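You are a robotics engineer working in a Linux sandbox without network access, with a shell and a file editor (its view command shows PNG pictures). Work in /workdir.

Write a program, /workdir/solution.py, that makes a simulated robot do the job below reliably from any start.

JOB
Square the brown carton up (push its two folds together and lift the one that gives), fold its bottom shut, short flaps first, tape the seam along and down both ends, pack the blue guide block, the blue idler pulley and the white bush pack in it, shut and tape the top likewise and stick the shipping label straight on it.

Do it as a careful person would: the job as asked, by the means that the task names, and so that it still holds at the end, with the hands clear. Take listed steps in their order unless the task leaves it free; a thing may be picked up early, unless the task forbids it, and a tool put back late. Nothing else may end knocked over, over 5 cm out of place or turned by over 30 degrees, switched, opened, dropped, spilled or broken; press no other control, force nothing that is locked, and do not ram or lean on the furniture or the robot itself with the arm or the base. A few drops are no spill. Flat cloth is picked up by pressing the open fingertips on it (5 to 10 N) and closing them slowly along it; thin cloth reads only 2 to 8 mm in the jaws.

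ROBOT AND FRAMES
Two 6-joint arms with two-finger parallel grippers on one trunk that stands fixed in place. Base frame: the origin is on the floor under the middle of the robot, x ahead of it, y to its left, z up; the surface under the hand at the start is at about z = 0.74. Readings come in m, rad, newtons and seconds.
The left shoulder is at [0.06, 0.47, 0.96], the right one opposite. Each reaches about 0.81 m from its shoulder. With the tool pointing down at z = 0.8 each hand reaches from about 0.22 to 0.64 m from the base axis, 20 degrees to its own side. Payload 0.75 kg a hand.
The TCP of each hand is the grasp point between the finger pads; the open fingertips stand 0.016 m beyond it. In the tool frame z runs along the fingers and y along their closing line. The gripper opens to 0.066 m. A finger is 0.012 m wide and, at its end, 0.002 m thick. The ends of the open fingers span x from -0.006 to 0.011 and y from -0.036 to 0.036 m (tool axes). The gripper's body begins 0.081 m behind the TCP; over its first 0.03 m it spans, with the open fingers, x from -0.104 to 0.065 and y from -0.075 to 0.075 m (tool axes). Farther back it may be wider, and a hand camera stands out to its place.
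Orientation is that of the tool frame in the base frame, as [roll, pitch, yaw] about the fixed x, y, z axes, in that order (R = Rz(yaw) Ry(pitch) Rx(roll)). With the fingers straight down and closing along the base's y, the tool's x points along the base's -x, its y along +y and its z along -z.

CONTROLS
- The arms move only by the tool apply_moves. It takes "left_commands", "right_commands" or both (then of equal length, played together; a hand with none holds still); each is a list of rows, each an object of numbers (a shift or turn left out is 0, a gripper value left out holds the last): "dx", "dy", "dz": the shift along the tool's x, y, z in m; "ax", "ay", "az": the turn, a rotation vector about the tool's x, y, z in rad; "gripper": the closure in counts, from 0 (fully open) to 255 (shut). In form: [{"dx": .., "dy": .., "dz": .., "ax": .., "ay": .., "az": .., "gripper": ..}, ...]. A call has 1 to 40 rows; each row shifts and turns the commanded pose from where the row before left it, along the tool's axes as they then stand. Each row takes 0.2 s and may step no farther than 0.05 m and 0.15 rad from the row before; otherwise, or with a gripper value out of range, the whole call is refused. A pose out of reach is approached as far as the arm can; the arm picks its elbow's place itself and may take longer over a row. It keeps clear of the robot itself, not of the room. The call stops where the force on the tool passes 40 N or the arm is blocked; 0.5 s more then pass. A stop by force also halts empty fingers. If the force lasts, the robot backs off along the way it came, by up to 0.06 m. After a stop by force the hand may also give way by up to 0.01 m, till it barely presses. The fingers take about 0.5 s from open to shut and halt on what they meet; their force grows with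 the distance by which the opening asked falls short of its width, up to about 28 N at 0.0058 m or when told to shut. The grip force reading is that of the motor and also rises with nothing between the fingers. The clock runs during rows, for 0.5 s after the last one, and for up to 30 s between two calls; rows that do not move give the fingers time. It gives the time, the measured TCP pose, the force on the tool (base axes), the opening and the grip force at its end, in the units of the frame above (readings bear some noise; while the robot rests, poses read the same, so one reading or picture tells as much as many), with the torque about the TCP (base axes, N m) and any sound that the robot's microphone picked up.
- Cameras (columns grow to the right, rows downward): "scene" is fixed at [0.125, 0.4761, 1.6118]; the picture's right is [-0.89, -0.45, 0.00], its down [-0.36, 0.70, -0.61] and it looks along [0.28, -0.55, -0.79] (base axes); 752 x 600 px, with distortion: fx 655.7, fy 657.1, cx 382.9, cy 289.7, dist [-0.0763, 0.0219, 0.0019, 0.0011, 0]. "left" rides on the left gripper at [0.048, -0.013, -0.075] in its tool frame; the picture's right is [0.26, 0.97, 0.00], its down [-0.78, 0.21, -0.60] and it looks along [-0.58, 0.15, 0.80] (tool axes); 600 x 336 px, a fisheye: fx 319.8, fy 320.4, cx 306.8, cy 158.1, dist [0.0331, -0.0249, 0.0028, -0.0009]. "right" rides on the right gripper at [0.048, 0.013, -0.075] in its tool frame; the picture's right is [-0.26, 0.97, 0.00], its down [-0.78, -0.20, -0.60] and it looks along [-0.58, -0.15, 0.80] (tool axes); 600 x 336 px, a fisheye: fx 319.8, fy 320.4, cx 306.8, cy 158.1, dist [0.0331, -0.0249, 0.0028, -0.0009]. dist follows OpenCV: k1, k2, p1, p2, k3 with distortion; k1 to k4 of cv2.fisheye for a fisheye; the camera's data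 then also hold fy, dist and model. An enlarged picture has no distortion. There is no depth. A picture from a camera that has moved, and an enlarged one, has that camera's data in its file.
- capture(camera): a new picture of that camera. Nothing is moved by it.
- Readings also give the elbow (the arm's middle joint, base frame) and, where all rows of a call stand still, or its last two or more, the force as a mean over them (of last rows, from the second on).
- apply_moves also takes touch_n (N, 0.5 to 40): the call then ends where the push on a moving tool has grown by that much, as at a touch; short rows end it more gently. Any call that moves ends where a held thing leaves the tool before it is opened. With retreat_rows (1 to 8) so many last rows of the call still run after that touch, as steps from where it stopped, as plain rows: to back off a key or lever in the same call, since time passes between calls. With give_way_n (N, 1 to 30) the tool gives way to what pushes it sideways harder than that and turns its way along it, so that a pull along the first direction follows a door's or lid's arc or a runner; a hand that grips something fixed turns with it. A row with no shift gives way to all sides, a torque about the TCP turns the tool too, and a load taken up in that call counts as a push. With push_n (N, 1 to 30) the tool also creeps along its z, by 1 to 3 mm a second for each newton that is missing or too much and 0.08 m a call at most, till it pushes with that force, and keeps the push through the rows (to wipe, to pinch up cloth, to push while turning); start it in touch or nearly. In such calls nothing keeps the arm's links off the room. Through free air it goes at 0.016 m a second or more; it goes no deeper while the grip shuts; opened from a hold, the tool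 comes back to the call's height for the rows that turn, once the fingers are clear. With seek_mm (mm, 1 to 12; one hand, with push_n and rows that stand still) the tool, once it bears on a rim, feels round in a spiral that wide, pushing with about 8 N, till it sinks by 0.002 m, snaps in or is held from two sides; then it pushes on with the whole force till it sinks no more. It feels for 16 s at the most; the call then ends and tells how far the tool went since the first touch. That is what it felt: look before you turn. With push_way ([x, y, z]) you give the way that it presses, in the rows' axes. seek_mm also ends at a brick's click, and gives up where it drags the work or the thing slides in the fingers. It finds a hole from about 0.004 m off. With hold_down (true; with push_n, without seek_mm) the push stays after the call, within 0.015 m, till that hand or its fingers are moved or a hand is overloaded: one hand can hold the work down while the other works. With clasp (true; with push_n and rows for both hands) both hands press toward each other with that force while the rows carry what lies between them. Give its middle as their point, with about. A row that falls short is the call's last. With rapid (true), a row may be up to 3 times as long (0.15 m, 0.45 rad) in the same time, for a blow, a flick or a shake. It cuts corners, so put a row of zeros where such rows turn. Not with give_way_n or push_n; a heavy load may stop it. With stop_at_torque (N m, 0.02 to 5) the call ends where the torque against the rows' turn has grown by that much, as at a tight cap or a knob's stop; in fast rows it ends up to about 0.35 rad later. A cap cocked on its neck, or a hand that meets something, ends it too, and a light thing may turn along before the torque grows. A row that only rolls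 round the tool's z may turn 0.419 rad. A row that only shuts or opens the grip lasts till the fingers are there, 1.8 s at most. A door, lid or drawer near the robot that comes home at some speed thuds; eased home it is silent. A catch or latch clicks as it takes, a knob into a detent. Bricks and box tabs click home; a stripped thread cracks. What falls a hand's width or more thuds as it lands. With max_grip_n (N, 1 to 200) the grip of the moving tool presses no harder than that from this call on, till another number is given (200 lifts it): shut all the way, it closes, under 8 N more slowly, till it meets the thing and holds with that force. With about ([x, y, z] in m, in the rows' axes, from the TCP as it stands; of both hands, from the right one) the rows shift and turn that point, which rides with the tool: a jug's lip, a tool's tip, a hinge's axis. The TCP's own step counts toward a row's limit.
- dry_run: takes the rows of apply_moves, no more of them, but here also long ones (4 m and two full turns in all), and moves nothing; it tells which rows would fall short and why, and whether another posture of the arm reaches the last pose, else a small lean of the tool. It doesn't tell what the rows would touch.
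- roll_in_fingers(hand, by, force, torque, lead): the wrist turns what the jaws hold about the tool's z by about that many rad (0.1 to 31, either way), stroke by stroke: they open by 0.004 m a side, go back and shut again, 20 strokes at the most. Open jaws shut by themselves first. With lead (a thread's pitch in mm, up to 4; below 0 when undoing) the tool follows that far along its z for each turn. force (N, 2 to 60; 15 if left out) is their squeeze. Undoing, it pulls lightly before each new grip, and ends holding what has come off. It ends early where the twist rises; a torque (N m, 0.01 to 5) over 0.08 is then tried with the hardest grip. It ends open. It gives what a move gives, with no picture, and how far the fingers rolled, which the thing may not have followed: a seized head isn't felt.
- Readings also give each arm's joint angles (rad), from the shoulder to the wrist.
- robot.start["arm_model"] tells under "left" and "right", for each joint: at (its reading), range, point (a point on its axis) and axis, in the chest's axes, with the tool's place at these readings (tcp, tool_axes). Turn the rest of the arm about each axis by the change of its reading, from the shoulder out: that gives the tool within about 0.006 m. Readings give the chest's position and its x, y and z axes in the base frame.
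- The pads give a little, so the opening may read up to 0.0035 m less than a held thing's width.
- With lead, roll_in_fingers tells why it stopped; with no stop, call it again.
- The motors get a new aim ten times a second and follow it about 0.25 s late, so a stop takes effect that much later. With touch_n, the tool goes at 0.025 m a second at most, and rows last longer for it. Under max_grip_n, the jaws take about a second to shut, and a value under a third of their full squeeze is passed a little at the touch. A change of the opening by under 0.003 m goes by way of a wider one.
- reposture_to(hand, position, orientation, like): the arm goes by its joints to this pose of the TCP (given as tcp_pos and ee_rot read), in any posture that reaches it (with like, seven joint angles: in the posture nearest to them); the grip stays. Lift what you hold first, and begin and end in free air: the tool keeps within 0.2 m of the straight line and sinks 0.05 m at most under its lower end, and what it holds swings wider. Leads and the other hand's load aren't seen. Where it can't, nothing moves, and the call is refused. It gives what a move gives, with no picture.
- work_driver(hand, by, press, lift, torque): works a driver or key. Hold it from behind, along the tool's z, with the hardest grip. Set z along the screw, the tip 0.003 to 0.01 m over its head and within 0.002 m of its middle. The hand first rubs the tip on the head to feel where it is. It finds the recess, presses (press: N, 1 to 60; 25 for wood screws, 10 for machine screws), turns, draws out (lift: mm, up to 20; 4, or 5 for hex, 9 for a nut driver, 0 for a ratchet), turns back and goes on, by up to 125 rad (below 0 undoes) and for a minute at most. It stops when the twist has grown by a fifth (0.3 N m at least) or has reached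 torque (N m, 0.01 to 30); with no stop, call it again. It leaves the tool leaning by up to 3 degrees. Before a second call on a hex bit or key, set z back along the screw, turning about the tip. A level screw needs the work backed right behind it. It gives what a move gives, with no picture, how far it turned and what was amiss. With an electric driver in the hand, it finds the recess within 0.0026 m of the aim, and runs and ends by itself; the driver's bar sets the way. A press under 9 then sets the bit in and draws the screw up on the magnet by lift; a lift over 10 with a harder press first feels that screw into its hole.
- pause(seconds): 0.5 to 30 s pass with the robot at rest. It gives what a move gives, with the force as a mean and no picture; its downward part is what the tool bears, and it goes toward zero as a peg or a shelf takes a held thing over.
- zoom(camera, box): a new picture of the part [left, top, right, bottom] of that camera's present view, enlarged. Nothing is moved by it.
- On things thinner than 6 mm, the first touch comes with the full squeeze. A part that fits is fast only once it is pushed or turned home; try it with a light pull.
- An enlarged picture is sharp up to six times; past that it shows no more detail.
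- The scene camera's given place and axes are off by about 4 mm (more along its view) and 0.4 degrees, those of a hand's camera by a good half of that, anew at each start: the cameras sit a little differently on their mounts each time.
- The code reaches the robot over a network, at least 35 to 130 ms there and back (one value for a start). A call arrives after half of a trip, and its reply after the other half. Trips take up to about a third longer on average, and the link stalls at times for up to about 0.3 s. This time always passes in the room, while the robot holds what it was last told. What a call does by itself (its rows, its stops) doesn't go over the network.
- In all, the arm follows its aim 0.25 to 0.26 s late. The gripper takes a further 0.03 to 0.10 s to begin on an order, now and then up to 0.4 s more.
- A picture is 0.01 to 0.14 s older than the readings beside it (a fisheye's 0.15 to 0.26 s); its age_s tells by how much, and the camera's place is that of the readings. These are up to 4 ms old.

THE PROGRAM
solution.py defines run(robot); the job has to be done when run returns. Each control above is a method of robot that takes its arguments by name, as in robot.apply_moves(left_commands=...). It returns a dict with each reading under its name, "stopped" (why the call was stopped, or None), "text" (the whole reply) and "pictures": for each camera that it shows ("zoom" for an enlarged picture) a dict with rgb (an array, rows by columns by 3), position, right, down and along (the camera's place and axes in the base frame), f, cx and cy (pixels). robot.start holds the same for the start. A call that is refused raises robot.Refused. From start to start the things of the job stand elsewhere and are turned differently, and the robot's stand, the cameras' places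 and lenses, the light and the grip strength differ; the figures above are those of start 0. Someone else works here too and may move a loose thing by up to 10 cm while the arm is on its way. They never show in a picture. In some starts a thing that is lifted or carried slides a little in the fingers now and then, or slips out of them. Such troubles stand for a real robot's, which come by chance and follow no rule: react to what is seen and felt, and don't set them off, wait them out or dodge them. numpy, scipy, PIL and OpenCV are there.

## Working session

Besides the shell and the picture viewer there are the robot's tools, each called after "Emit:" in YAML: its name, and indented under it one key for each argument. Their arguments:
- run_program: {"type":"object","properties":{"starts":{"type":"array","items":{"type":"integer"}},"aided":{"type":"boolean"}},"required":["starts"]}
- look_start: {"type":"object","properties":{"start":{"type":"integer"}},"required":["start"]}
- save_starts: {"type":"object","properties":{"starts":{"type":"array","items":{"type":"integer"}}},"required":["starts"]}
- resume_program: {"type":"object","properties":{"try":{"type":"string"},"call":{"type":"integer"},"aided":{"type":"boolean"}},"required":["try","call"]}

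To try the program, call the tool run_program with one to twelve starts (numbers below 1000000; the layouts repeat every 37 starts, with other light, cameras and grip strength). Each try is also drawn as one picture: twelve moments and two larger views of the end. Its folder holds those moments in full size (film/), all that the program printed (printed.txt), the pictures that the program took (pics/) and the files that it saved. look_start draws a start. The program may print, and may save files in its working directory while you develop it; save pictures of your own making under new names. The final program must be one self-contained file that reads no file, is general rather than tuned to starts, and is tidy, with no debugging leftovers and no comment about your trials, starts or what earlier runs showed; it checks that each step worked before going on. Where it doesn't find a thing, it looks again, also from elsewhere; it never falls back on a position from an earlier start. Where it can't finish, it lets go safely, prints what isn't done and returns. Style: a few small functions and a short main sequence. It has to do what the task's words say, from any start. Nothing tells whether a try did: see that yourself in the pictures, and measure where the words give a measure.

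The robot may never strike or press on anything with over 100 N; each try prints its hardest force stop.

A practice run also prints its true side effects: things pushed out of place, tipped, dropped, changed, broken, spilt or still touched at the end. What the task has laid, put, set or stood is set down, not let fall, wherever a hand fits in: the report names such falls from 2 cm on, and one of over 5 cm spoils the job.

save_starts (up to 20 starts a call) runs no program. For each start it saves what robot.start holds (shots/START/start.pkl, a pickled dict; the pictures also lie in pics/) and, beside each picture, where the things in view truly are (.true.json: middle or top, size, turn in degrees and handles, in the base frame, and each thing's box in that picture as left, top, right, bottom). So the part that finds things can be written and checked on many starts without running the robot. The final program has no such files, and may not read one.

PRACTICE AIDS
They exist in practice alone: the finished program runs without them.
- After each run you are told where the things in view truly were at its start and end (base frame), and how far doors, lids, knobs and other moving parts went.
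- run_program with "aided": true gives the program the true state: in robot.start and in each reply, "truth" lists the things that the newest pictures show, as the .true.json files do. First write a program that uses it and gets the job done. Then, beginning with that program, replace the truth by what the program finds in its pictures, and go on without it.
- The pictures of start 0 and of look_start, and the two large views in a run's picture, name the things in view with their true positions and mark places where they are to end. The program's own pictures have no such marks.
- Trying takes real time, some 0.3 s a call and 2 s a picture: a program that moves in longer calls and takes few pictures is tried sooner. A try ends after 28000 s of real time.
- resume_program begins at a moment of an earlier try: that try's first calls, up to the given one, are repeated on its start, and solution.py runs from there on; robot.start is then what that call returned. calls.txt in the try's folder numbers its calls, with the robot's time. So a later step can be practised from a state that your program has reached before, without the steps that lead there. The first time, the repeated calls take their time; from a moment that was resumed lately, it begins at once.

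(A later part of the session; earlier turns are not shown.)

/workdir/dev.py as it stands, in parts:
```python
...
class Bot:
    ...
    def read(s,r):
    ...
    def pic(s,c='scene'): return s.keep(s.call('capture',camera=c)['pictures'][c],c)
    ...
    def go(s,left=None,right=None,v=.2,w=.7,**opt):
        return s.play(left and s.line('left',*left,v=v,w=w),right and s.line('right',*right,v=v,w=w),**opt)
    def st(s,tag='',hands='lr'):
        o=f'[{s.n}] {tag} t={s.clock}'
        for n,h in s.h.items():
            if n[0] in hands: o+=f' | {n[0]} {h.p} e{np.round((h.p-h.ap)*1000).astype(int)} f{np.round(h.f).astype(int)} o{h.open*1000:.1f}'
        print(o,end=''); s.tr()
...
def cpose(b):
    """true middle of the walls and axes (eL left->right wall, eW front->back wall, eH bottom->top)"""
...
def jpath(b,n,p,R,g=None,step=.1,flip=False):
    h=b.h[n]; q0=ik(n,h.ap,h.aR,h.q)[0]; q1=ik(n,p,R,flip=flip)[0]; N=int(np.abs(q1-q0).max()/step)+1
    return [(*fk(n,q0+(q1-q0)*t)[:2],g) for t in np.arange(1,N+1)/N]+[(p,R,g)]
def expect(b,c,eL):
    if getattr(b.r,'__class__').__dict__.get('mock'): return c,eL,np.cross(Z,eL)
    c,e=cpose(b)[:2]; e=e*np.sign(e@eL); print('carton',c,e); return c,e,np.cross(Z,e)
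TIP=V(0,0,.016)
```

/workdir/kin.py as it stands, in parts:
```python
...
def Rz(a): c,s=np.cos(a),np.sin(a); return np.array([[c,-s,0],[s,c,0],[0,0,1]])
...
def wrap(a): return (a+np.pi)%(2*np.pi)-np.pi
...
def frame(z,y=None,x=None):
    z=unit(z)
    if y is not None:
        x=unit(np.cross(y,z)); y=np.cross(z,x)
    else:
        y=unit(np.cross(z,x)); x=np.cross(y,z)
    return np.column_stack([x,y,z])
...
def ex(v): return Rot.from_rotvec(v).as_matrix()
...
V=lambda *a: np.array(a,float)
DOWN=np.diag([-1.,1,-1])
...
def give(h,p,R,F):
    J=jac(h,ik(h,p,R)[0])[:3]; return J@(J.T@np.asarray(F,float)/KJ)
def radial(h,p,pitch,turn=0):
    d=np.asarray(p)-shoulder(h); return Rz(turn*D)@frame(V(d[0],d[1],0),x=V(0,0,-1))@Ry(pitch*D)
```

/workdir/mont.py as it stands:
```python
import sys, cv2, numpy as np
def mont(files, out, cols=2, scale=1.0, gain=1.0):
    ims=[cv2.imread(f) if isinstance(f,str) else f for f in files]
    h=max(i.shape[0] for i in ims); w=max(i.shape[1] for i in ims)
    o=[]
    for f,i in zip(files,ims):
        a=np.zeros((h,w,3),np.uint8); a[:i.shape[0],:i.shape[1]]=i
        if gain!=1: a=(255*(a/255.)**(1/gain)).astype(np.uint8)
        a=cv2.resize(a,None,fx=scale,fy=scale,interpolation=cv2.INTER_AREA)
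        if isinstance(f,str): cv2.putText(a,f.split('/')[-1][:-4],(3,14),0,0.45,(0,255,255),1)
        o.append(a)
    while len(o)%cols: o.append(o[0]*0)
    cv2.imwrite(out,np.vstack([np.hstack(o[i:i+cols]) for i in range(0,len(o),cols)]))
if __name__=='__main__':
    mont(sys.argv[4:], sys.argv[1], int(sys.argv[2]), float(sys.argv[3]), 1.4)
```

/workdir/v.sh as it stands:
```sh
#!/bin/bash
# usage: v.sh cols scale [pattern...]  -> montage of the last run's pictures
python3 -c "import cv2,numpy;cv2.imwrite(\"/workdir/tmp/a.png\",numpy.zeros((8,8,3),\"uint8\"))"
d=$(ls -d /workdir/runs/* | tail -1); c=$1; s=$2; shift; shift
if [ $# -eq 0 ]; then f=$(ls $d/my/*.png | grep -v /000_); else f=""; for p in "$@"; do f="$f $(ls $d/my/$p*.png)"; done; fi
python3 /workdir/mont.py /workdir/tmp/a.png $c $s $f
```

View /workdir/tmp/a.png

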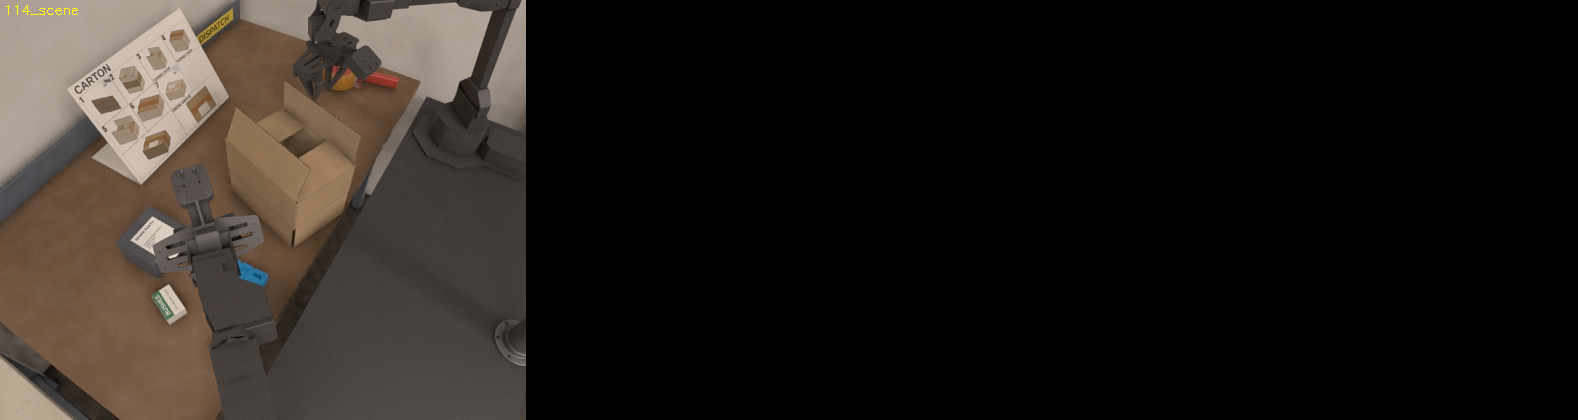

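```bash
cd /workdir
cat > solution.py <<'E'
import sys; sys.path.insert(0,'/workdir')
from dev import *
def run(robot):
    b=Bot(robot,('028_start14',100))
    c,eL,eW,eH=cpose(b)
    p=V(*b.T['front bottom flap']['pivot'])+(0,0,.055); R=frame(-Z,y=-eW)
    b.go(right=[(b.Rr.ap+Z*.08,),(p+(0,0,.07),R,.04),(p,None,None,.08),(None,None,0),(None,)])
    ang=wrap(-42*D-np.arctan2(eL[1],eL[0])); c2=V(.38,-.13,c[2])
    b.go(right=[(c+(c2-c)*t+Rz(ang*t)@(p-c),Rz(ang*t)@R) for t in np.linspace(.1,1,10)],v=.1)
    b.go(right=[(None,None,.04),(None,),(b.Rr.ap+(0,0,.08),)]); b.pic()
    c,d,e=expect(b,c2,Rz(-45*D)@-X)   # d: toward the left end, e: toward the near/right side
    top=c+Z*.05
    def pinch(end,side,a,pitch,back=0,g=None,x=-Z):
        H=top+e*side*.086; R0=frame(-end*d*np.cos(pitch*D)-Z*np.sin(pitch*D),x=x); p0=H+end*d*.088+Z*.038-R0@TIP-R0[:,2]*back
        M=ex(d*side*a*D); return (H+M@(p0-H)-Z*.003*(a>0),M@R0,g)
    PL=lambda a,**k: pinch(1,1,a,30,**k)
    PR=lambda a,**k: pinch(-1,-1,a,45,**k)
    RR=frame(-Z,x=e); A=top-d*.06-e*.04+Z*.003
    b.go(left=jpath(b,'left',*PL(0,back=.08,g=.04))+[(*PL(0),.06),(None,None,0),(None,)],right=[(A+(0,0,.11),RR,0)]); b.st()
    b.go(right=[(A,)],v=.08)
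    for a in (20,35,50): b.go(left=[PL(a-10),PL(a)],w=.4); b.st(a,'l')
    b.go(right=[(b.Rr.ap+(0,0,.11),)],left=[PL(65),PL(80),PL(88)],w=.4);  b.st(a,'l'); b.pic()
    RR=radial('right',c,75)
    def push(a,r=.065,up=0,F=5):
        t=a*D; p=top-e*.086+r*(Z*np.cos(t)+e*np.sin(t))+Z*up-RR@TIP
        return (p+give('right',p,RR,F*(e*np.cos(t)-Z*np.sin(t))),RR,0)
    b.go(right=jpath(b,'right',*PR(0,back=.07,g=.04))+[(*PR(0),.06),(None,None,0),(None,)]); b.st()
    for a in (30,60,85): b.go(right=[PR(a-15),PR(a)],w=.4); b.st(a,'r')
E
python3 mock.py 028_start14 100
```

```text
[21]Exception('ik left [ 0.266 -0.1    0.96 ] [ 1.275  0.419  0.     1.744 -2.381  0.226  3.144] 0.434')
```

```bash
cd /workdir; python3 - <<'E'
s=open('solution.py').read()
s=s[:s.index("    b.go(right=[(b.Rr.ap+(0,0,.11),)],left")].replace("pinch(1,1,a,30","pinch(1,1,a,45").replace("Z*.038","Z*.045")
s+='''    RR=radial('right',c,65)
    def push(n,R,s,a,r=.065,up=0,F=5,along=0):
        t=a*D; p=top+d*along+s*e*.086+r*(Z*np.cos(t)-s*e*np.sin(t))+Z*up-R@TIP
        return (p+give(n,p,R,F*(-s*e*np.cos(t)-Z*np.sin(t))),R,0)
    P1=lambda a,**k: push('right',RR,1,a,along=-.04,**k)
    b.go(right=[(b.Rr.ap+(0,0,.09),),P1(30,r=.055,up=.03,F=0),P1(55,r=.055,F=0)],left=[PL(58)]); b.st()
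    b.go(left=[(None,None,.025),(None,),(b.L.ap-b.L.aR[:,2]*.09,)]); b.pic()
    b.go(right=[P1(70,r=.055),P1(90,r=.05,F=14)],v=.05); b.st()
    RL=radial('left',c,50,-15)
    P2=lambda a,**k: push('left',RL,-1,a,along=.05,**k)
    b.go(left=[(b.L.ap+Z*.02,),P2(-35,up=.06,F=0),P2(-25,F=0)]); b.st('','l')
    for a in range(0,91,30):
        b.go(left=[P2(t,r=.07-t/6000) for t in (a-15,a)],v=.04); b.st(a,'l')
        if b.last['stopped'] or np.linalg.norm(b.L.f)>20: return
    b.pic()
    RL=radial('left',c,45,10); p=top+d*.08-RL@TIP
    b.go(left=[(b.L.ap+(0,0,.025),),(p+(0,0,.02),RL,.066),(p+give('left',p,RL,-12*Z),)],v=.06); b.st()
    b.go(right=[(b.Rr.ap+(0,-.05,.08),),((.35,-.55,1.),DOWN,.05)]); b.st(); b.pic()
'''
open('solution.py','w').write(s)
E
python3 mock.py 028_start14 100
```

```text
mock ok
```

Emit:
resume_program:
  try: "028_start14"
  call: 100
  aided: true

```text
start 14: the program ran to its end; ended at 225 s after 18 calls; force stops 0; side effects: carton is still touched; carton front bottom is still touched; picture: runs/032_start14/film.png
truly, at the start (base frame, m): brown carton middle [0.42, -0.065, 0.742], turned -90.0 degrees; blue guide block middle [0.345, 0.125, 0.754], turned -87.0 degrees; brown carton inside top [0.375, -0.065, 0.828], turned -90.0 degrees; blue idler pulley middle [0.286, 0.278, 0.753], turned -169.0 degrees; white bush pack middle [0.446, 0.267, 0.755], turned -21.0 degrees; shipping label middle [0.535, 0.17, 0.815], turned -90.0 degrees; brown carton left bottom flap middle [0.33, -0.03, 0.749], turned to 0.0 degrees (shut 90.0, open 0.0); brown carton front bottom flap middle [0.326, -0.065, 0.742], turned to 0.0 degrees (shut 90.0, open 0.0); brown carton left wall middle [0.42, -0.03, 0.749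], turned to 2.0 degrees (shut 90.0, open 0.0); brown carton back bottom flap middle [0.326, -0.235, 0.752], turned to 0.0 degrees (shut 90.0, open 0.0); label feeder middle [0.561, 0.17, 0.777], turned -90.0 degrees; brown carton back wall middle [0.42, -0.235, 0.752], turned to 178.0 degrees (shut 90.0, open 0.0); brown carton left top flap middle [0.51, -0.03, 0.749], turned to 0.0 degrees (shut 90.0, open 0.0); brown carton front top flap middle [0.514, -0.065, 0.742], turned to 0.0 degrees (shut 90.0, open 0.0); brown carton back top flap middle [0.514, -0.235, 0.752], turned to 0.0 degrees (shut 90.0, open 0.0)
truly, at the end (base frame, m): brown carton middle [0.347, -0.124, 0.876], turned -56.0 degrees; blue guide block middle [0.345, 0.125, 0.754], turned -87.0 degrees; brown carton inside top [0.419, -0.076, 0.921], turned -56.0 degrees; blue idler pulley middle [0.286, 0.278, 0.753], turned -169.0 degrees; white bush pack middle [0.446, 0.267, 0.755], turned -21.0 degrees; shipping label middle [0.535, 0.17, 0.815], turned -90.0 degrees; brown carton front bottom flap middle [0.36, -0.115, 0.967], turned to 22.3 degrees (shut 90.0, open 0.0); brown carton left bottom flap middle [0.375, -0.01, 0.928], turned to 83.2 degrees (shut 90.0, open 0.0); brown carton right bottom flap middle [0.463, -0.141, 0.928], turned to 83.2 degrees (shut 90.0, open 0.0); brown carton right wall middle [0.487, -0.177, 0.876], turned to 89.9 degrees (shut 90.0, open 0.0); brown carton back bottom flap middle [0.492, -0.027, 0.97], turned to -1.1 degrees (shut 90.0, open 0.0); brown carton left wall middle [0.351, 0.026, 0.876], turned to 89.9 degrees (shut 90.0, open 0.0); brown carton back wall middle [0.491, -0.027, 0.877], turned to 90.1 degrees (shut 90.0, open 0.0); brown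 carton front top flap middle [0.345, -0.125, 0.782], turned to -3.5 degrees (shut 90.0, open 0.0); brown carton right top flap middle [0.487, -0.177, 0.786], turned to -0.0 degrees (shut 90.0, open 0.0); brown carton left top flap middle [0.351, 0.026, 0.787], turned to -0.0 degrees (shut 90.0, open 0.0)
truly, parts that move: brown carton left bottom flap turns from 90 (shut) to 0 (open) degrees: 0 at the start, 0 to 86.9 on the way, 83.2 at the end; brown carton front bottom flap turns from 90 (shut) to 0 (open) degrees: 0 at the start, -1.4 to 54.6 on the way, 22.3 at the end; brown carton left wall turns from 90 (shut) to 0 (open) degrees: 2 at the start, 2 to 92.2 on the way, 89.9 at the end; brown carton back bottom flap turns from 90 (shut) to 0 (open) degrees: 0 at the start, -1.4 to 0 on the way, -1.1 at the end; brown carton back wall turns from 90 (shut) to 0 (open) degrees: 178 at the start, 87.8 to 178 on the way, 90.1 at the end; brown carton left top flap turns from 90 (shut) to 0 (open) degrees: 0 at the start, 0 to 0 on the way, -0 at the end; brown carton front top flap turns from 90 (shut) to 0 (open) degrees: 0 at the start, -3.8 to 1.7 on the way, -3.5 at the end; brown carton back top flap turns from 90 (shut) to 0 (open) degrees: 0 at the start, -0.8 to 5.1 on the way, 1.5 at the end
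carton [ 0.384 -0.134  0.876] [-0.707  0.707  0.   ]
[105]  t=200.5 | l [ 0.254 -0.123  0.977] e[ 0  1 -5] f[-1  4  0] o2.3 | r [ 0.456 -0.147  1.042] e[1 1 3] f[-4 -2 -2] o0.0 || C[0.322, -0.197, 0.877] y-44 t90 bb=-1 bt=0 fb=1 ft=0 lb=80 lw=88 rb=80 rw=88
[107] 20 t=204.4 | l [ 0.266 -0.114  0.97 ] e[-1 -3 -6] f[ 1 -6  4] o2.6 || C[0.325, -0.199, 0.877] y-45 t90 bb=-1 bt=2 fb=18 ft=0 lb=80 lw=90 rb=103 rw=90
[108] 35 t=206.2 | l [ 0.273 -0.106  0.963] e[-3 -4 -6] f[ 2 -7  3] o2.6 || C[0.33, -0.198, 0.878] y-45 t90 bb=-1 bt=5 fb=33 ft=0 lb=82 lw=92 rb=105 rw=92
[109] 50 t=207.8 | l [ 0.278 -0.098  0.963] e[-5 -4  4] f[ 0 -2  4] o2.6 || C[0.331, -0.194, 0.881] y-45 t92 bb=-1 bt=4 fb=46 ft=0 lb=86 lw=90 rb=104 rw=90
[110]  t=210.2 | l [ 0.283 -0.095  0.96 ] e[-4 -4  7] f[-2 -2  4] o2.6 | r [ 0.378 -0.197  0.978] e[ 0 -1  6] f[0 1 2] o0.0 || C[0.333, -0.193, 0.882] y-45 t92 bb=-1 bt=4 fb=54 ft=0 lb=86 lw=90 rb=88 rw=90
[113]  t=214.4 | l [ 0.281 -0.009  0.976] e[  2  -1 -10] f[ 2 -2 -2] o25.5 | r [ 0.382 -0.194  0.943] e[ 6  3 18] f[ 0 -1 14] o0.0 || C[0.346, -0.124, 0.876] y-55 t90 bb=-1 bt=2 fb=27 ft=-3 lb=84 lw=89 rb=84 rw=89
[114]  t=217.4 | l [ 0.429 -0.009  1.001] e[3 0 4] f[ 0 -1  2] o0.0 || C[0.347, -0.124, 0.876] y-56 t90 bb=-1 bt=1 fb=27 ft=-3 lb=84 lw=89 rb=84 rw=89
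[115] 0 t=219.7 | l [ 0.388 -0.04   1.001] e[ 1  1 -7] f[-1  2 -1] o0.0 || C[0.347, -0.124, 0.876] y-56 t90 bb=-1 bt=1 fb=27 ft=-3 lb=84 lw=89 rb=84 rw=89
[116] 30 t=221.5 | l [ 0.368 -0.06   0.992] e[2 1 2] f[1 0 1] o0.0 || C[0.347, -0.124, 0.876] y-56 t90 bb=-1 bt=1 fb=27 ft=-3 lb=84 lw=89 rb=84 rw=89
[117] 60 t=223.3 | l [ 0.367 -0.065  0.964] e[8 3 3] f[0 0 3] o0.0 || C[0.347, -0.124, 0.876] y-56 t90 bb=-1 bt=1 fb=21 ft=-3 lb=83 lw=89 rb=83 rw=89
[118] 90 t=225.1 | l [ 0.37  -0.068  0.957] e[ 3 -4 28] f[-5 10 22] o0.0 || C[0.347, -0.124, 0.876] y-56 t90 bb=-1 bt=1 fb=22 ft=-3 lb=83 lw=89 rb=83 rw=89
```

```bash
cd /workdir; ./v.sh 4 .65
```

```text
(no output)
```

View /workdir/tmp/a.png

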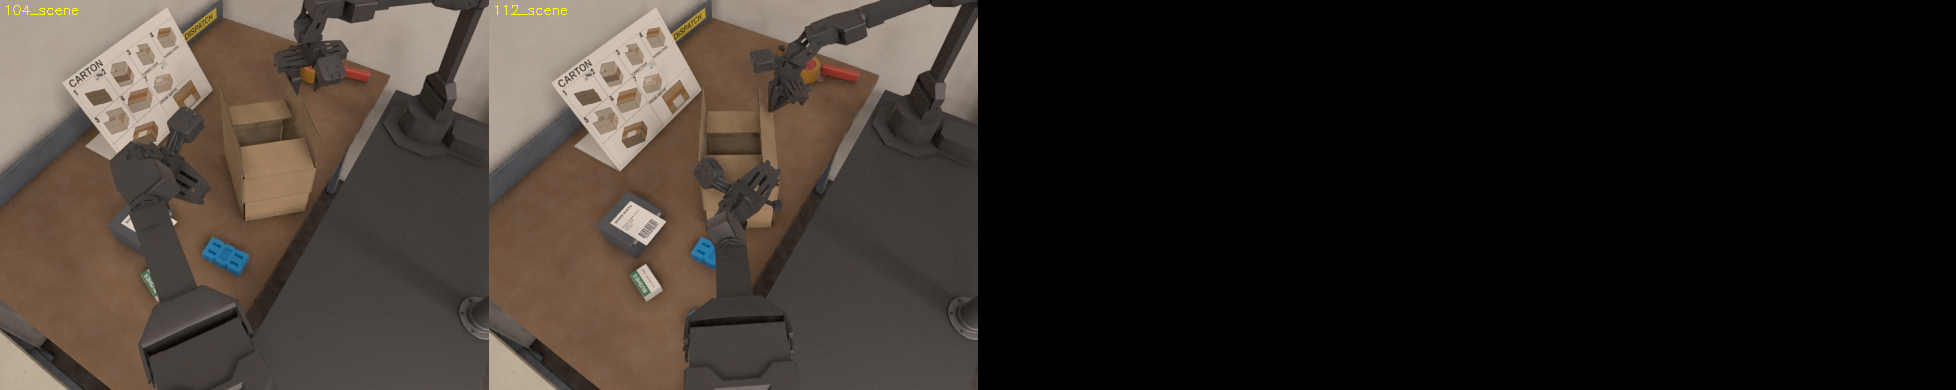

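```bash
cd /workdir && ls && cat dev.py && cat kin.py && cat solution.py
```

```text
__pycache__
dev.py
kin.py
mock.py
mont.py
pics
q.py
runs
shots
solution.py
start0
tmp
truth.py
v.sh
import numpy as np, json, os, time, pickle, glob, cv2
from kin import *
np.set_printoptions(precision=3,suppress=True,linewidth=200)
class Hand: pass
class Bot:
    def __init__(s,robot,src=None):
        s.r=robot; s.h={n:Hand() for n in SIDE}; s.L=s.h['left']; s.Rr=s.h['right']; s.T={}; s.n=0; s.mem={}
        s.read(robot.start)
        for n,h in s.h.items(): h.name=n; h.ap=h.p.copy(); h.aR=h.R.copy(); h.g=.066
        if src:
            d,n=src; st=pickle.load(open(f'/workdir/runs/{d}/state.pkl','rb'))
            s.log={k:v for k,v in st.items() if k<=n}; s.n=n
            for k,v in st[n]['hands'].items(): s.h[k].ap,s.h[k].aR,s.h[k].g=v
            s.mem=pickle.loads(st[n]['mem']); s.T={**st[n]['T'],**s.T}
        else: s.log={}
    def read(s,r):
        if 'clock' in r:
            s.clock=r['clock']
            for n,h in s.h.items():
                h.p=np.array(r[n+'_tcp_pos']); h.R=Rot.from_euler('xyz',r[n+'_ee_rot']).as_matrix(); h.q=np.array(r[n+'_joint angles'])
                h.f=np.array(r[n+'_force']); h.t=np.array(r[n+'_torque']); h.open=r[n+'_opening']; h.ff=r[n+'_finger_force']
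        if 'truth' in r:
            s.fresh={t['name'].replace('brown carton ','') for t in r['truth']}
            for t in r['truth']: s.T[t['name'].replace('brown carton ','')]=t
    def call(s,name,**k):
        r=getattr(s.r,name)(**k); s.n+=1; s.read(r); s.last=r
        known=('left_','right_','chest','clock','truth','pictures','text','stopped','left joints allow','right joints allow','taken','stops so')
        ex_={a:b for a,b in r.items() if not a.startswith(known) and 'times;' not in a}
        if ex_ or r['stopped']: print('  ! call',s.n,r['stopped'],ex_)
        s.save()
        if any('out of reach' in a for a in ex_): raise Exception('reach')
        return r
    def save(s):
        s.log[s.n]={'hands':{n:(h.ap.copy(),h.aR.copy(),h.g) for n,h in s.h.items()},'mem':pickle.dumps(s.mem),'T':dict(s.T),'meas':{n:(h.p,h.R,h.q,h.f,h.t,h.open) for n,h in s.h.items()}}
        pickle.dump(s.log,open('state.pkl','wb'))
    def keep(s,p,c):
        os.makedirs('my',exist_ok=True); cv2.imwrite(f'my/{s.n:03d}_{c}.png',p['rgb'][:,:,::-1])
        pickle.dump({'cam':{k:v for k,v in p.items() if k!='rgb'},'T':{k:s.T[k] for k in getattr(s,'fresh',[])},'meas':s.log[s.n]['meas']},open(f'my/{s.n:03d}_{c}.pkl','wb')); return p
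    def pic(s,c='scene'): return s.keep(s.call('capture',camera=c)['pictures'][c],c)
    def zoom(s,pt,size=.3,c='scene'):
        cam=s.mem.get('scene') or {k:v for k,v in s.r.start['pictures']['scene'].items() if k!='rgb'}
        s.mem['scene']=cam
        u=project(cam,np.array([pt]))[0]; a=size/2*cam['f']/np.linalg.norm(pt-cam['position'])
        b=[max(0,u[0]-a*1.25),max(0,u[1]-a),min(752,u[0]+a*1.25),min(600,u[1]+a)]
        return s.keep(s.call('zoom',camera=c,box=[int(x) for x in b])['pictures']['zoom'],'zoom')
    def play(s,left=None,right=None,**opt):
        P={n:list(p) for n,p in (('left',left),('right',right)) if p}
        N=max(map(len,P.values()))
        for n in P:
            P[n]+=[P[n][-1]]*(N-len(P[n]))
            q=s.h[n].q
            for p,R,g in P[n]:
                q2,d=ik(n,p,R,q)
                if margin(q2)<.01 or d>.604: raise Exception(f'ik {n} {p} {q2} {d:.3f}')
                q=q2
        for i in range(0,N,40):
            k={}
            for n in P:
                h=s.h[n]; rows=[]
                for p,R,g in P[n][i:i+40]:
                    row=dict(zip(['dx','dy','dz','ax','ay','az'],map(float,np.r_[h.aR.T@(p-h.ap),rv(h.aR.T@R)])))
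                    if g is not None and g!=h.g: row['gripper']=float(np.clip(255*(1-g/.066),0,255)); h.g=g
                    rows.append(row); h.ap,h.aR=np.array(p,float),R
                k[n+'_commands']=rows
            r=s.call('apply_moves',**k,**opt)
            if r['stopped'] or opt.get('push_n') or opt.get('give_way_n'):
                for n in P: s.h[n].ap,s.h[n].aR=s.h[n].p.copy(),s.h[n].R.copy()
                s.save()
                if r['stopped']: return r
        return r
    def line(s,n,*keys,v=.2,w=.7):
        """keys: (p,R,g) with None for unchanged"""
        h=s.h[n]; p0,R0,g0=h.ap,h.aR,h.g; out=[]
        for k in keys:
            k=tuple(k)+(None,)*(4-len(k))
            p=p0 if k[0] is None else np.array(k[0],float); R=R0 if k[1] is None else k[1]; g=g0 if k[2] is None else k[2]
            a=rv(R0.T@R); N=max(1,int(np.ceil(max(np.linalg.norm(p-p0)/(k[3] or v),np.linalg.norm(a)/w)/.2-1e-6)))
            out+=[(p0+(p-p0)*t,R0@ex(a*t),g) for t in np.arange(1,N+1)/N]
            p0,R0,g0=p,R,g
        return out
    def go(s,left=None,right=None,v=.2,w=.7,**opt):
        return s.play(left and s.line('left',*left,v=v,w=w),right and s.line('right',*right,v=v,w=w),**opt)
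    def st(s,tag='',hands='lr'):
        o=f'[{s.n}] {tag} t={s.clock}'
        for n,h in s.h.items():
            if n[0] in hands: o+=f' | {n[0]} {h.p} e{np.round((h.p-h.ap)*1000).astype(int)} f{np.round(h.f).astype(int)} o{h.open*1000:.1f}'
        print(o,end=''); s.tr()
    def tr(s):
        T=s.T
        if not T: return print()
        o=' || '
        if 'brown carton' in s.fresh: c=T['brown carton']; o+=f"C{c['centre']} y{c['yaw']:.0f} t{c['tilt']}"
        for n in sorted(s.fresh):
            if 'now' in T[n] and T[n]['now'] and n not in ('back wall',): o+=' %s=%d'%(''.join(w[0] for w in n.split()[:2]),T[n]['now'])
        print(o)
def project(cam,P):
    P=np.asarray(P,float)-cam['position']; z=P@cam['along']; x=P@cam['right']; y=P@cam['down']; k=cam.get('dist')
    if cam.get('model')=='fisheye':
        r=np.hypot(x,y)+1e-12; t=np.arctan2(r,z); g=t*(1+k[0]*t**2+k[1]*t**4+k[2]*t**6+k[3]*t**8)/r; x,y=x*g,y*g
    else:
        x,y=x/z,y/z
        if k is not None:
            r2=x*x+y*y; g=1+k[0]*r2+k[1]*r2*r2
            x,y=x*g+2*k[2]*x*y+k[3]*(r2+2*x*x),y*g+k[2]*(r2+2*y*y)+2*k[3]*x*y
    return np.stack([x*cam['f']+cam['cx'],y*cam.get('fy',cam['f'])+cam['cy']],-1)
def settle(b,left=None,right=None,tol=.001,n=4):
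    G={k:np.array(v,float) for k,v in (('left',left),('right',right)) if v is not None}
    for i in range(n):
        E={k:G[k]-b.h[k].p for k in G}
        if max(np.abs(e).max() for e in E.values())<tol: break
        b.play(**{k:[(b.h[k].ap+E[k],b.h[k].aR,None)] for k in G})
def hz(b,c,box=(240,50,380,130)): return b.keep(b.call('zoom',camera=c,box=list(box))['pictures']['zoom'],'z')
X,Y,Z=np.eye(3)
def gunframe(d,a,n=Z):
    u=-(d*np.cos(a*D)+n*np.sin(a*D)); v=n*np.cos(a*D)-d*np.sin(a*D); return np.column_stack([u,v,np.cross(u,v)])
ROLLER=V(.107,-.057,0)
def gunpose(b,roller,d,a):
    G=gunframe(d,a); tp,tR=b.mem['grip']; return (roller+G@(tp-ROLLER),G@tR)
def gun(b):
    g=b.T['red tape gun']; print('   gun',*[v for k,v in g.items() if k in ('centre','yaw','tilt')],'in tool',*[np.round(1000*b.Rr.R.T@(V(*x)-b.Rr.p)) for x in (g['centre'],g['handles'][0])])
def takegun(b,tilt=35,du=.045):
    G=b.T['red tape gun']; Zr=Rz(G['yaw']*D); R=Zr@Ry(-tilt*D)@DOWN
    p=V(*G['handles'][0])+Zr@V(du,-.004,0); p[2]=.756
    b.go(right=[(p+(0,0,.08),R,.05),(p,None,None,.06)]); b.st('at gun','r')
    b.mem['grip']=(V(-.124+du,-.027,-.011),Ry(-tilt*D)@DOWN)
    b.go(right=[(None,None,0),(None,),(p+(0,0,.15),None,None,.08)]); gun(b)
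def cpose(b):
    """true middle of the walls and axes (eL left->right wall, eW front->back wall, eH bottom->top)"""
    T=b.T if hasattr(b,'T') else b; fresh=b.fresh if hasattr(b,'T') else T
    c=V(*T['brown carton']['centre']); d=V(*T['inside']['top'])-c; eL=None
    for n,s in (('front bottom flap',-1),('back bottom flap',1),('front top flap',1),('back top flap',-1)):
        if n in fresh: eL=s*unit(T[n]['axis']); break
    if eL is None: eL=Rz(T['brown carton']['yaw']*D)@X
    eW=ex(-eL*np.arctan2(.045,.086))@unit(d-eL*(d@eL)); eH=np.cross(eW,eL)
    return c+.085*eW,eL,eW,eH
def jpath(b,n,p,R,g=None,step=.1,flip=False):
    h=b.h[n]; q0=ik(n,h.ap,h.aR,h.q)[0]; q1=ik(n,p,R,flip=flip)[0]; N=int(np.abs(q1-q0).max()/step)+1
    return [(*fk(n,q0+(q1-q0)*t)[:2],g) for t in np.arange(1,N+1)/N]+[(p,R,g)]
def expect(b,c,eL):
    if getattr(b.r,'__class__').__dict__.get('mock'): return c,eL,np.cross(Z,eL)
    c,e=cpose(b)[:2]; e=e*np.sign(e@eL); print('carton',c,e); return c,e,np.cross(Z,e)
TIP=V(0,0,.016)
import numpy as np
from scipy.spatial.transform import Rotation as Rot
SIDE={'left':1,'right':-1}
UP=np.hypot(.3,.06); OFF=np.arctan2(.06,.3); FORE=.3; HAND=.1998
def Rx(a): c,s=np.cos(a),np.sin(a); return np.array([[1,0,0],[0,c,-s],[0,s,c]])
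def Ry(a): c,s=np.cos(a),np.sin(a); return np.array([[c,0,s],[0,1,0],[-s,0,c]])
def Rz(a): c,s=np.cos(a),np.sin(a); return np.array([[c,-s,0],[s,c,0],[0,0,1]])
def shoulder(h): return np.array([.06,.47*SIDE[h],.96])
def fk(h,q):
    m=-SIDE[h]
    A=Rz(m*q[0])@Ry(q[1]); e=shoulder(h)+A@[.06,0,.3]
    B=A@Ry(q[3]); w=e+B@[0,0,FORE]
    R=B@Rz(m*q[4])@Ry(q[5])@Rz(m*q[6])
    return w+R@[0,0,HAND],R,e,w
LIM=np.array([[-3.054,3.054],[-1.815,1.2217],[0,0],[.035,3.1067],[-3.054,3.054],[-1.8326,2.199],[-3.054,3.054]])
def wrap(a): return (a+np.pi)%(2*np.pi)-np.pi
def ik(h,p,R,near=None,flip=None):
    """joint angles for the pose (continuous with near), and the wrist's distance from the shoulder"""
    m=-SIDE[h]
    w=np.asarray(p)-R[:,2]*HAND-shoulder(h)
    d=np.linalg.norm(w); dc=np.clip(d,.02,UP+FORE-1e-6)
    q1=np.arctan2(w[1],w[0]); b=np.arctan2(np.hypot(w[0],w[1]),w[2])
    q2=b-np.arccos((UP**2+dc**2-FORE**2)/(2*UP*dc))-OFF
    q4=np.pi-np.arccos((UP**2+FORE**2-dc**2)/(2*UP*FORE))+OFF
    M=(Rz(q1)@Ry(q2+q4)).T@R
    q6=np.arccos(np.clip(M[2,2],-1,1)); q5=np.arctan2(M[1,2],M[0,2]); q7=np.arctan2(M[2,1],-M[2,0])
    c=[np.array([m*q1,q2,0,q4,m*q5,q6,m*q7]),np.array([m*q1,q2,0,q4,wrap(m*q5+np.pi),-q6,wrap(m*q7+np.pi)])]
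    if near is None: return c[1 if flip else 0],d
    c=[near+wrap(x-near) for x in c]
    return min(c,key=lambda x:np.abs(x-near).sum()),d
def margin(q):
    k=[0,1,3,4,5,6]
    return np.minimum(q-LIM[:,0],LIM[:,1]-q)[k].min()
def unit(v): v=np.asarray(v,float); return v/np.linalg.norm(v)
def frame(z,y=None,x=None):
    z=unit(z)
    if y is not None:
        x=unit(np.cross(y,z)); y=np.cross(z,x)
    else:
        y=unit(np.cross(z,x)); x=np.cross(y,z)
    return np.column_stack([x,y,z])
def rv(R): return Rot.from_matrix(R).as_rotvec()
def ex(v): return Rot.from_rotvec(v).as_matrix()
D=np.pi/180
V=lambda *a: np.array(a,float)
DOWN=np.diag([-1.,1,-1])
ACT=[0,1,3,4,5,6]
def jac(h,q):
    p,R=fk(h,q)[:2]; J=[]
    for i in ACT:
        q2=np.array(q,float); q2[i]+=1e-5; p2,R2=fk(h,q2)[:2]; J.append(np.r_[p2-p,rv(R2@R.T)]/1e-5)
    return np.array(J).T
KJ=V(80,350,230,100,200,12)
def give(h,p,R,F):
    J=jac(h,ik(h,p,R)[0])[:3]; return J@(J.T@np.asarray(F,float)/KJ)
def radial(h,p,pitch,turn=0):
    d=np.asarray(p)-shoulder(h); return Rz(turn*D)@frame(V(d[0],d[1],0),x=V(0,0,-1))@Ry(pitch*D)
import sys; sys.path.insert(0,'/workdir')
from dev import *
def run(robot):
    b=Bot(robot,('028_start14',100))
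    c,eL,eW,eH=cpose(b)
    p=V(*b.T['front bottom flap']['pivot'])+(0,0,.055); R=frame(-Z,y=-eW)
    b.go(right=[(b.Rr.ap+Z*.08,),(p+(0,0,.07),R,.04),(p,None,None,.08),(None,None,0),(None,)])
    ang=wrap(-42*D-np.arctan2(eL[1],eL[0])); c2=V(.38,-.13,c[2])
    b.go(right=[(c+(c2-c)*t+Rz(ang*t)@(p-c),Rz(ang*t)@R) for t in np.linspace(.1,1,10)],v=.1)
    b.go(right=[(None,None,.04),(None,),(b.Rr.ap+(0,0,.08),)]); b.pic()
    c,d,e=expect(b,c2,Rz(-45*D)@-X)   # d: toward the left end, e: toward the near/right side
    top=c+Z*.05
    def pinch(end,side,a,pitch,back=0,g=None,x=-Z):
        H=top+e*side*.086; R0=frame(-end*d*np.cos(pitch*D)-Z*np.sin(pitch*D),x=x); p0=H+end*d*.088+Z*.045-R0@TIP-R0[:,2]*back
        M=ex(d*side*a*D); return (H+M@(p0-H)-Z*.003*(a>0),M@R0,g)
    PL=lambda a,**k: pinch(1,1,a,45,**k)
    PR=lambda a,**k: pinch(-1,-1,a,45,**k)
    RR=frame(-Z,x=e); A=top-d*.06-e*.04+Z*.003
    b.go(left=jpath(b,'left',*PL(0,back=.08,g=.04))+[(*PL(0),.06),(None,None,0),(None,)],right=[(A+(0,0,.11),RR,0)]); b.st()
    b.go(right=[(A,)],v=.08)
    for a in (20,35,50): b.go(left=[PL(a-10),PL(a)],w=.4); b.st(a,'l')
    RR=radial('right',c,65)
    def push(n,R,s,a,r=.065,up=0,F=5,along=0):
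        t=a*D; p=top+d*along+s*e*.086+r*(Z*np.cos(t)-s*e*np.sin(t))+Z*up-R@TIP
        return (p+give(n,p,R,F*(-s*e*np.cos(t)-Z*np.sin(t))),R,0)
    P1=lambda a,**k: push('right',RR,1,a,along=-.04,**k)
    b.go(right=[(b.Rr.ap+(0,0,.09),),P1(30,r=.055,up=.03,F=0),P1(55,r=.055,F=0)],left=[PL(58)]); b.st()
    b.go(left=[(None,None,.025),(None,),(b.L.ap-b.L.aR[:,2]*.09,)]); b.pic()
    b.go(right=[P1(70,r=.055),P1(90,r=.05,F=14)],v=.05); b.st()
    RL=radial('left',c,50,-15)
    P2=lambda a,**k: push('left',RL,-1,a,along=.05,**k)
    b.go(left=[(b.L.ap+Z*.02,),P2(-35,up=.06,F=0),P2(-25,F=0)]); b.st('','l')
    for a in range(0,91,30):
        b.go(left=[P2(t,r=.07-t/6000) for t in (a-15,a)],v=.04); b.st(a,'l')
        if b.last['stopped'] or np.linalg.norm(b.L.f)>20: return
    b.pic()
    RL=radial('left',c,45,10); p=top+d*.08-RL@TIP
    b.go(left=[(b.L.ap+(0,0,.025),),(p+(0,0,.02),RL,.066),(p+give('left',p,RL,-12*Z),)],v=.06); b.st()
    b.go(right=[(b.Rr.ap+(0,-.05,.08),),((.35,-.55,1.),DOWN,.05)]); b.st(); b.pic()
```

```bash
cd /workdir && cat mock.py && cat v.sh && cat q.py && ls runs
```

```text
"""kinematic stand-in for the robot: python3 mock.py run_dir call  (runs solution.py, truth frozen)"""
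import sys,os,pickle,runpy,builtins
from kin import *
class Robot:
    class Refused(Exception): pass
    mock=True
    def __init__(s,d,n):
        st=pickle.load(open(f'/workdir/runs/{d}/state.pkl','rb'))[n]
        s.h={k:[v[0].copy(),v[1].copy(),st['meas'][k][2],v[2]] for k,v in st['hands'].items()}; s.T=list(st['T'].values()); s.t=0
        s.pics=pickle.load(open(f'/workdir/shots/{int(d.split("start")[1])%37}/start.pkl','rb'))['pictures']; s.pics['zoom']=s.pics['scene']
        s.start=s.rep()
    def rep(s):
        r={'clock':round(s.t,1),'stopped':None,'truth':s.T,'pictures':s.pics}
        for k,(p,R,q,g) in s.h.items(): r.update({k+'_tcp_pos':p,k+'_ee_rot':Rot.from_matrix(R).as_euler('xyz'),k+'_joint angles':q,k+'_force':[0,0,0],k+'_torque':[0,0,0],k+'_opening':g,k+'_finger_force':0})
        return r
    def apply_moves(s,**k):
        for n,h in s.h.items():
            for r in k.get(n+'_commands',[]):
                h[0]=h[0]+h[1]@[r.get(a,0) for a in ('dx','dy','dz')]; h[1]=h[1]@ex([r.get(a,0) for a in ('ax','ay','az')]); q=ik(n,h[0],h[1],h[2])[0]
                if np.abs(q-h[2]).max()>.7: sys.stderr.write(f'jump {n} {h[0]} {q}\n')
                h[2]=q
                if 'gripper' in r: h[3]=.066*(1-r['gripper']/255)
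        return s.rep()
    def capture(s,**k): return s.rep()
    zoom=pause=capture
os.chdir('/workdir/tmp')
if len(sys.argv)<4: builtins.print=lambda *a,**k:0
try: runpy.run_path('/workdir/solution.py')['run'](Robot(sys.argv[1],int(sys.argv[2]))); sys.stderr.write('mock ok\n')
except Exception as e:
    import traceback; sys.stderr.write(str([f.lineno for f in traceback.extract_tb(e.__traceback__) if 'solution' in f.filename])+repr(e)+'\n')
#!/bin/bash
# usage: v.sh cols scale [pattern...]  -> montage of the last run's pictures
python3 -c "import cv2,numpy;cv2.imwrite(\"/workdir/tmp/a.png\",numpy.zeros((8,8,3),\"uint8\"))"
d=$(ls -d /workdir/runs/* | tail -1); c=$1; s=$2; shift; shift
if [ $# -eq 0 ]; then f=$(ls $d/my/*.png | grep -v /000_); else f=""; for p in "$@"; do f="$f $(ls $d/my/$p*.png)"; done; fi
python3 /workdir/mont.py /workdir/tmp/a.png $c $s $f
import sys
from dev import *
st=pickle.load(open(glob.glob(f'runs/{sys.argv[1]}*')[0]+'/state.pkl','rb'))
for n in map(int,sys.argv[3:]):
    h=sys.argv[2]; ap,aR,g=st[n]['hands'][h]; p,R,q,f,t,o=st[n]['meas'][h]
    print(n,p,'e',np.round((p-ap)*1000),'rot',np.round(rv(R@aR.T)/D),'q',q.round(2),'want',ik(h,ap,aR,q)[0].round(2),ik(h,ap,aR,q)[1].round(3),f,t)
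004_start1
005_start1
006_start14
007_start14
008_start6
009_start6
010_start6
011_start6
012_start14
013_start14
014_start14
015_start14
016_start14
017_start14
018_start14
019_start14
020_start14
021_start14
022_start14
023_start14
024_start14
025_start14
026_start14
027_start14
028_start14
029_start14
030_start14
031_start14
032_start14
```

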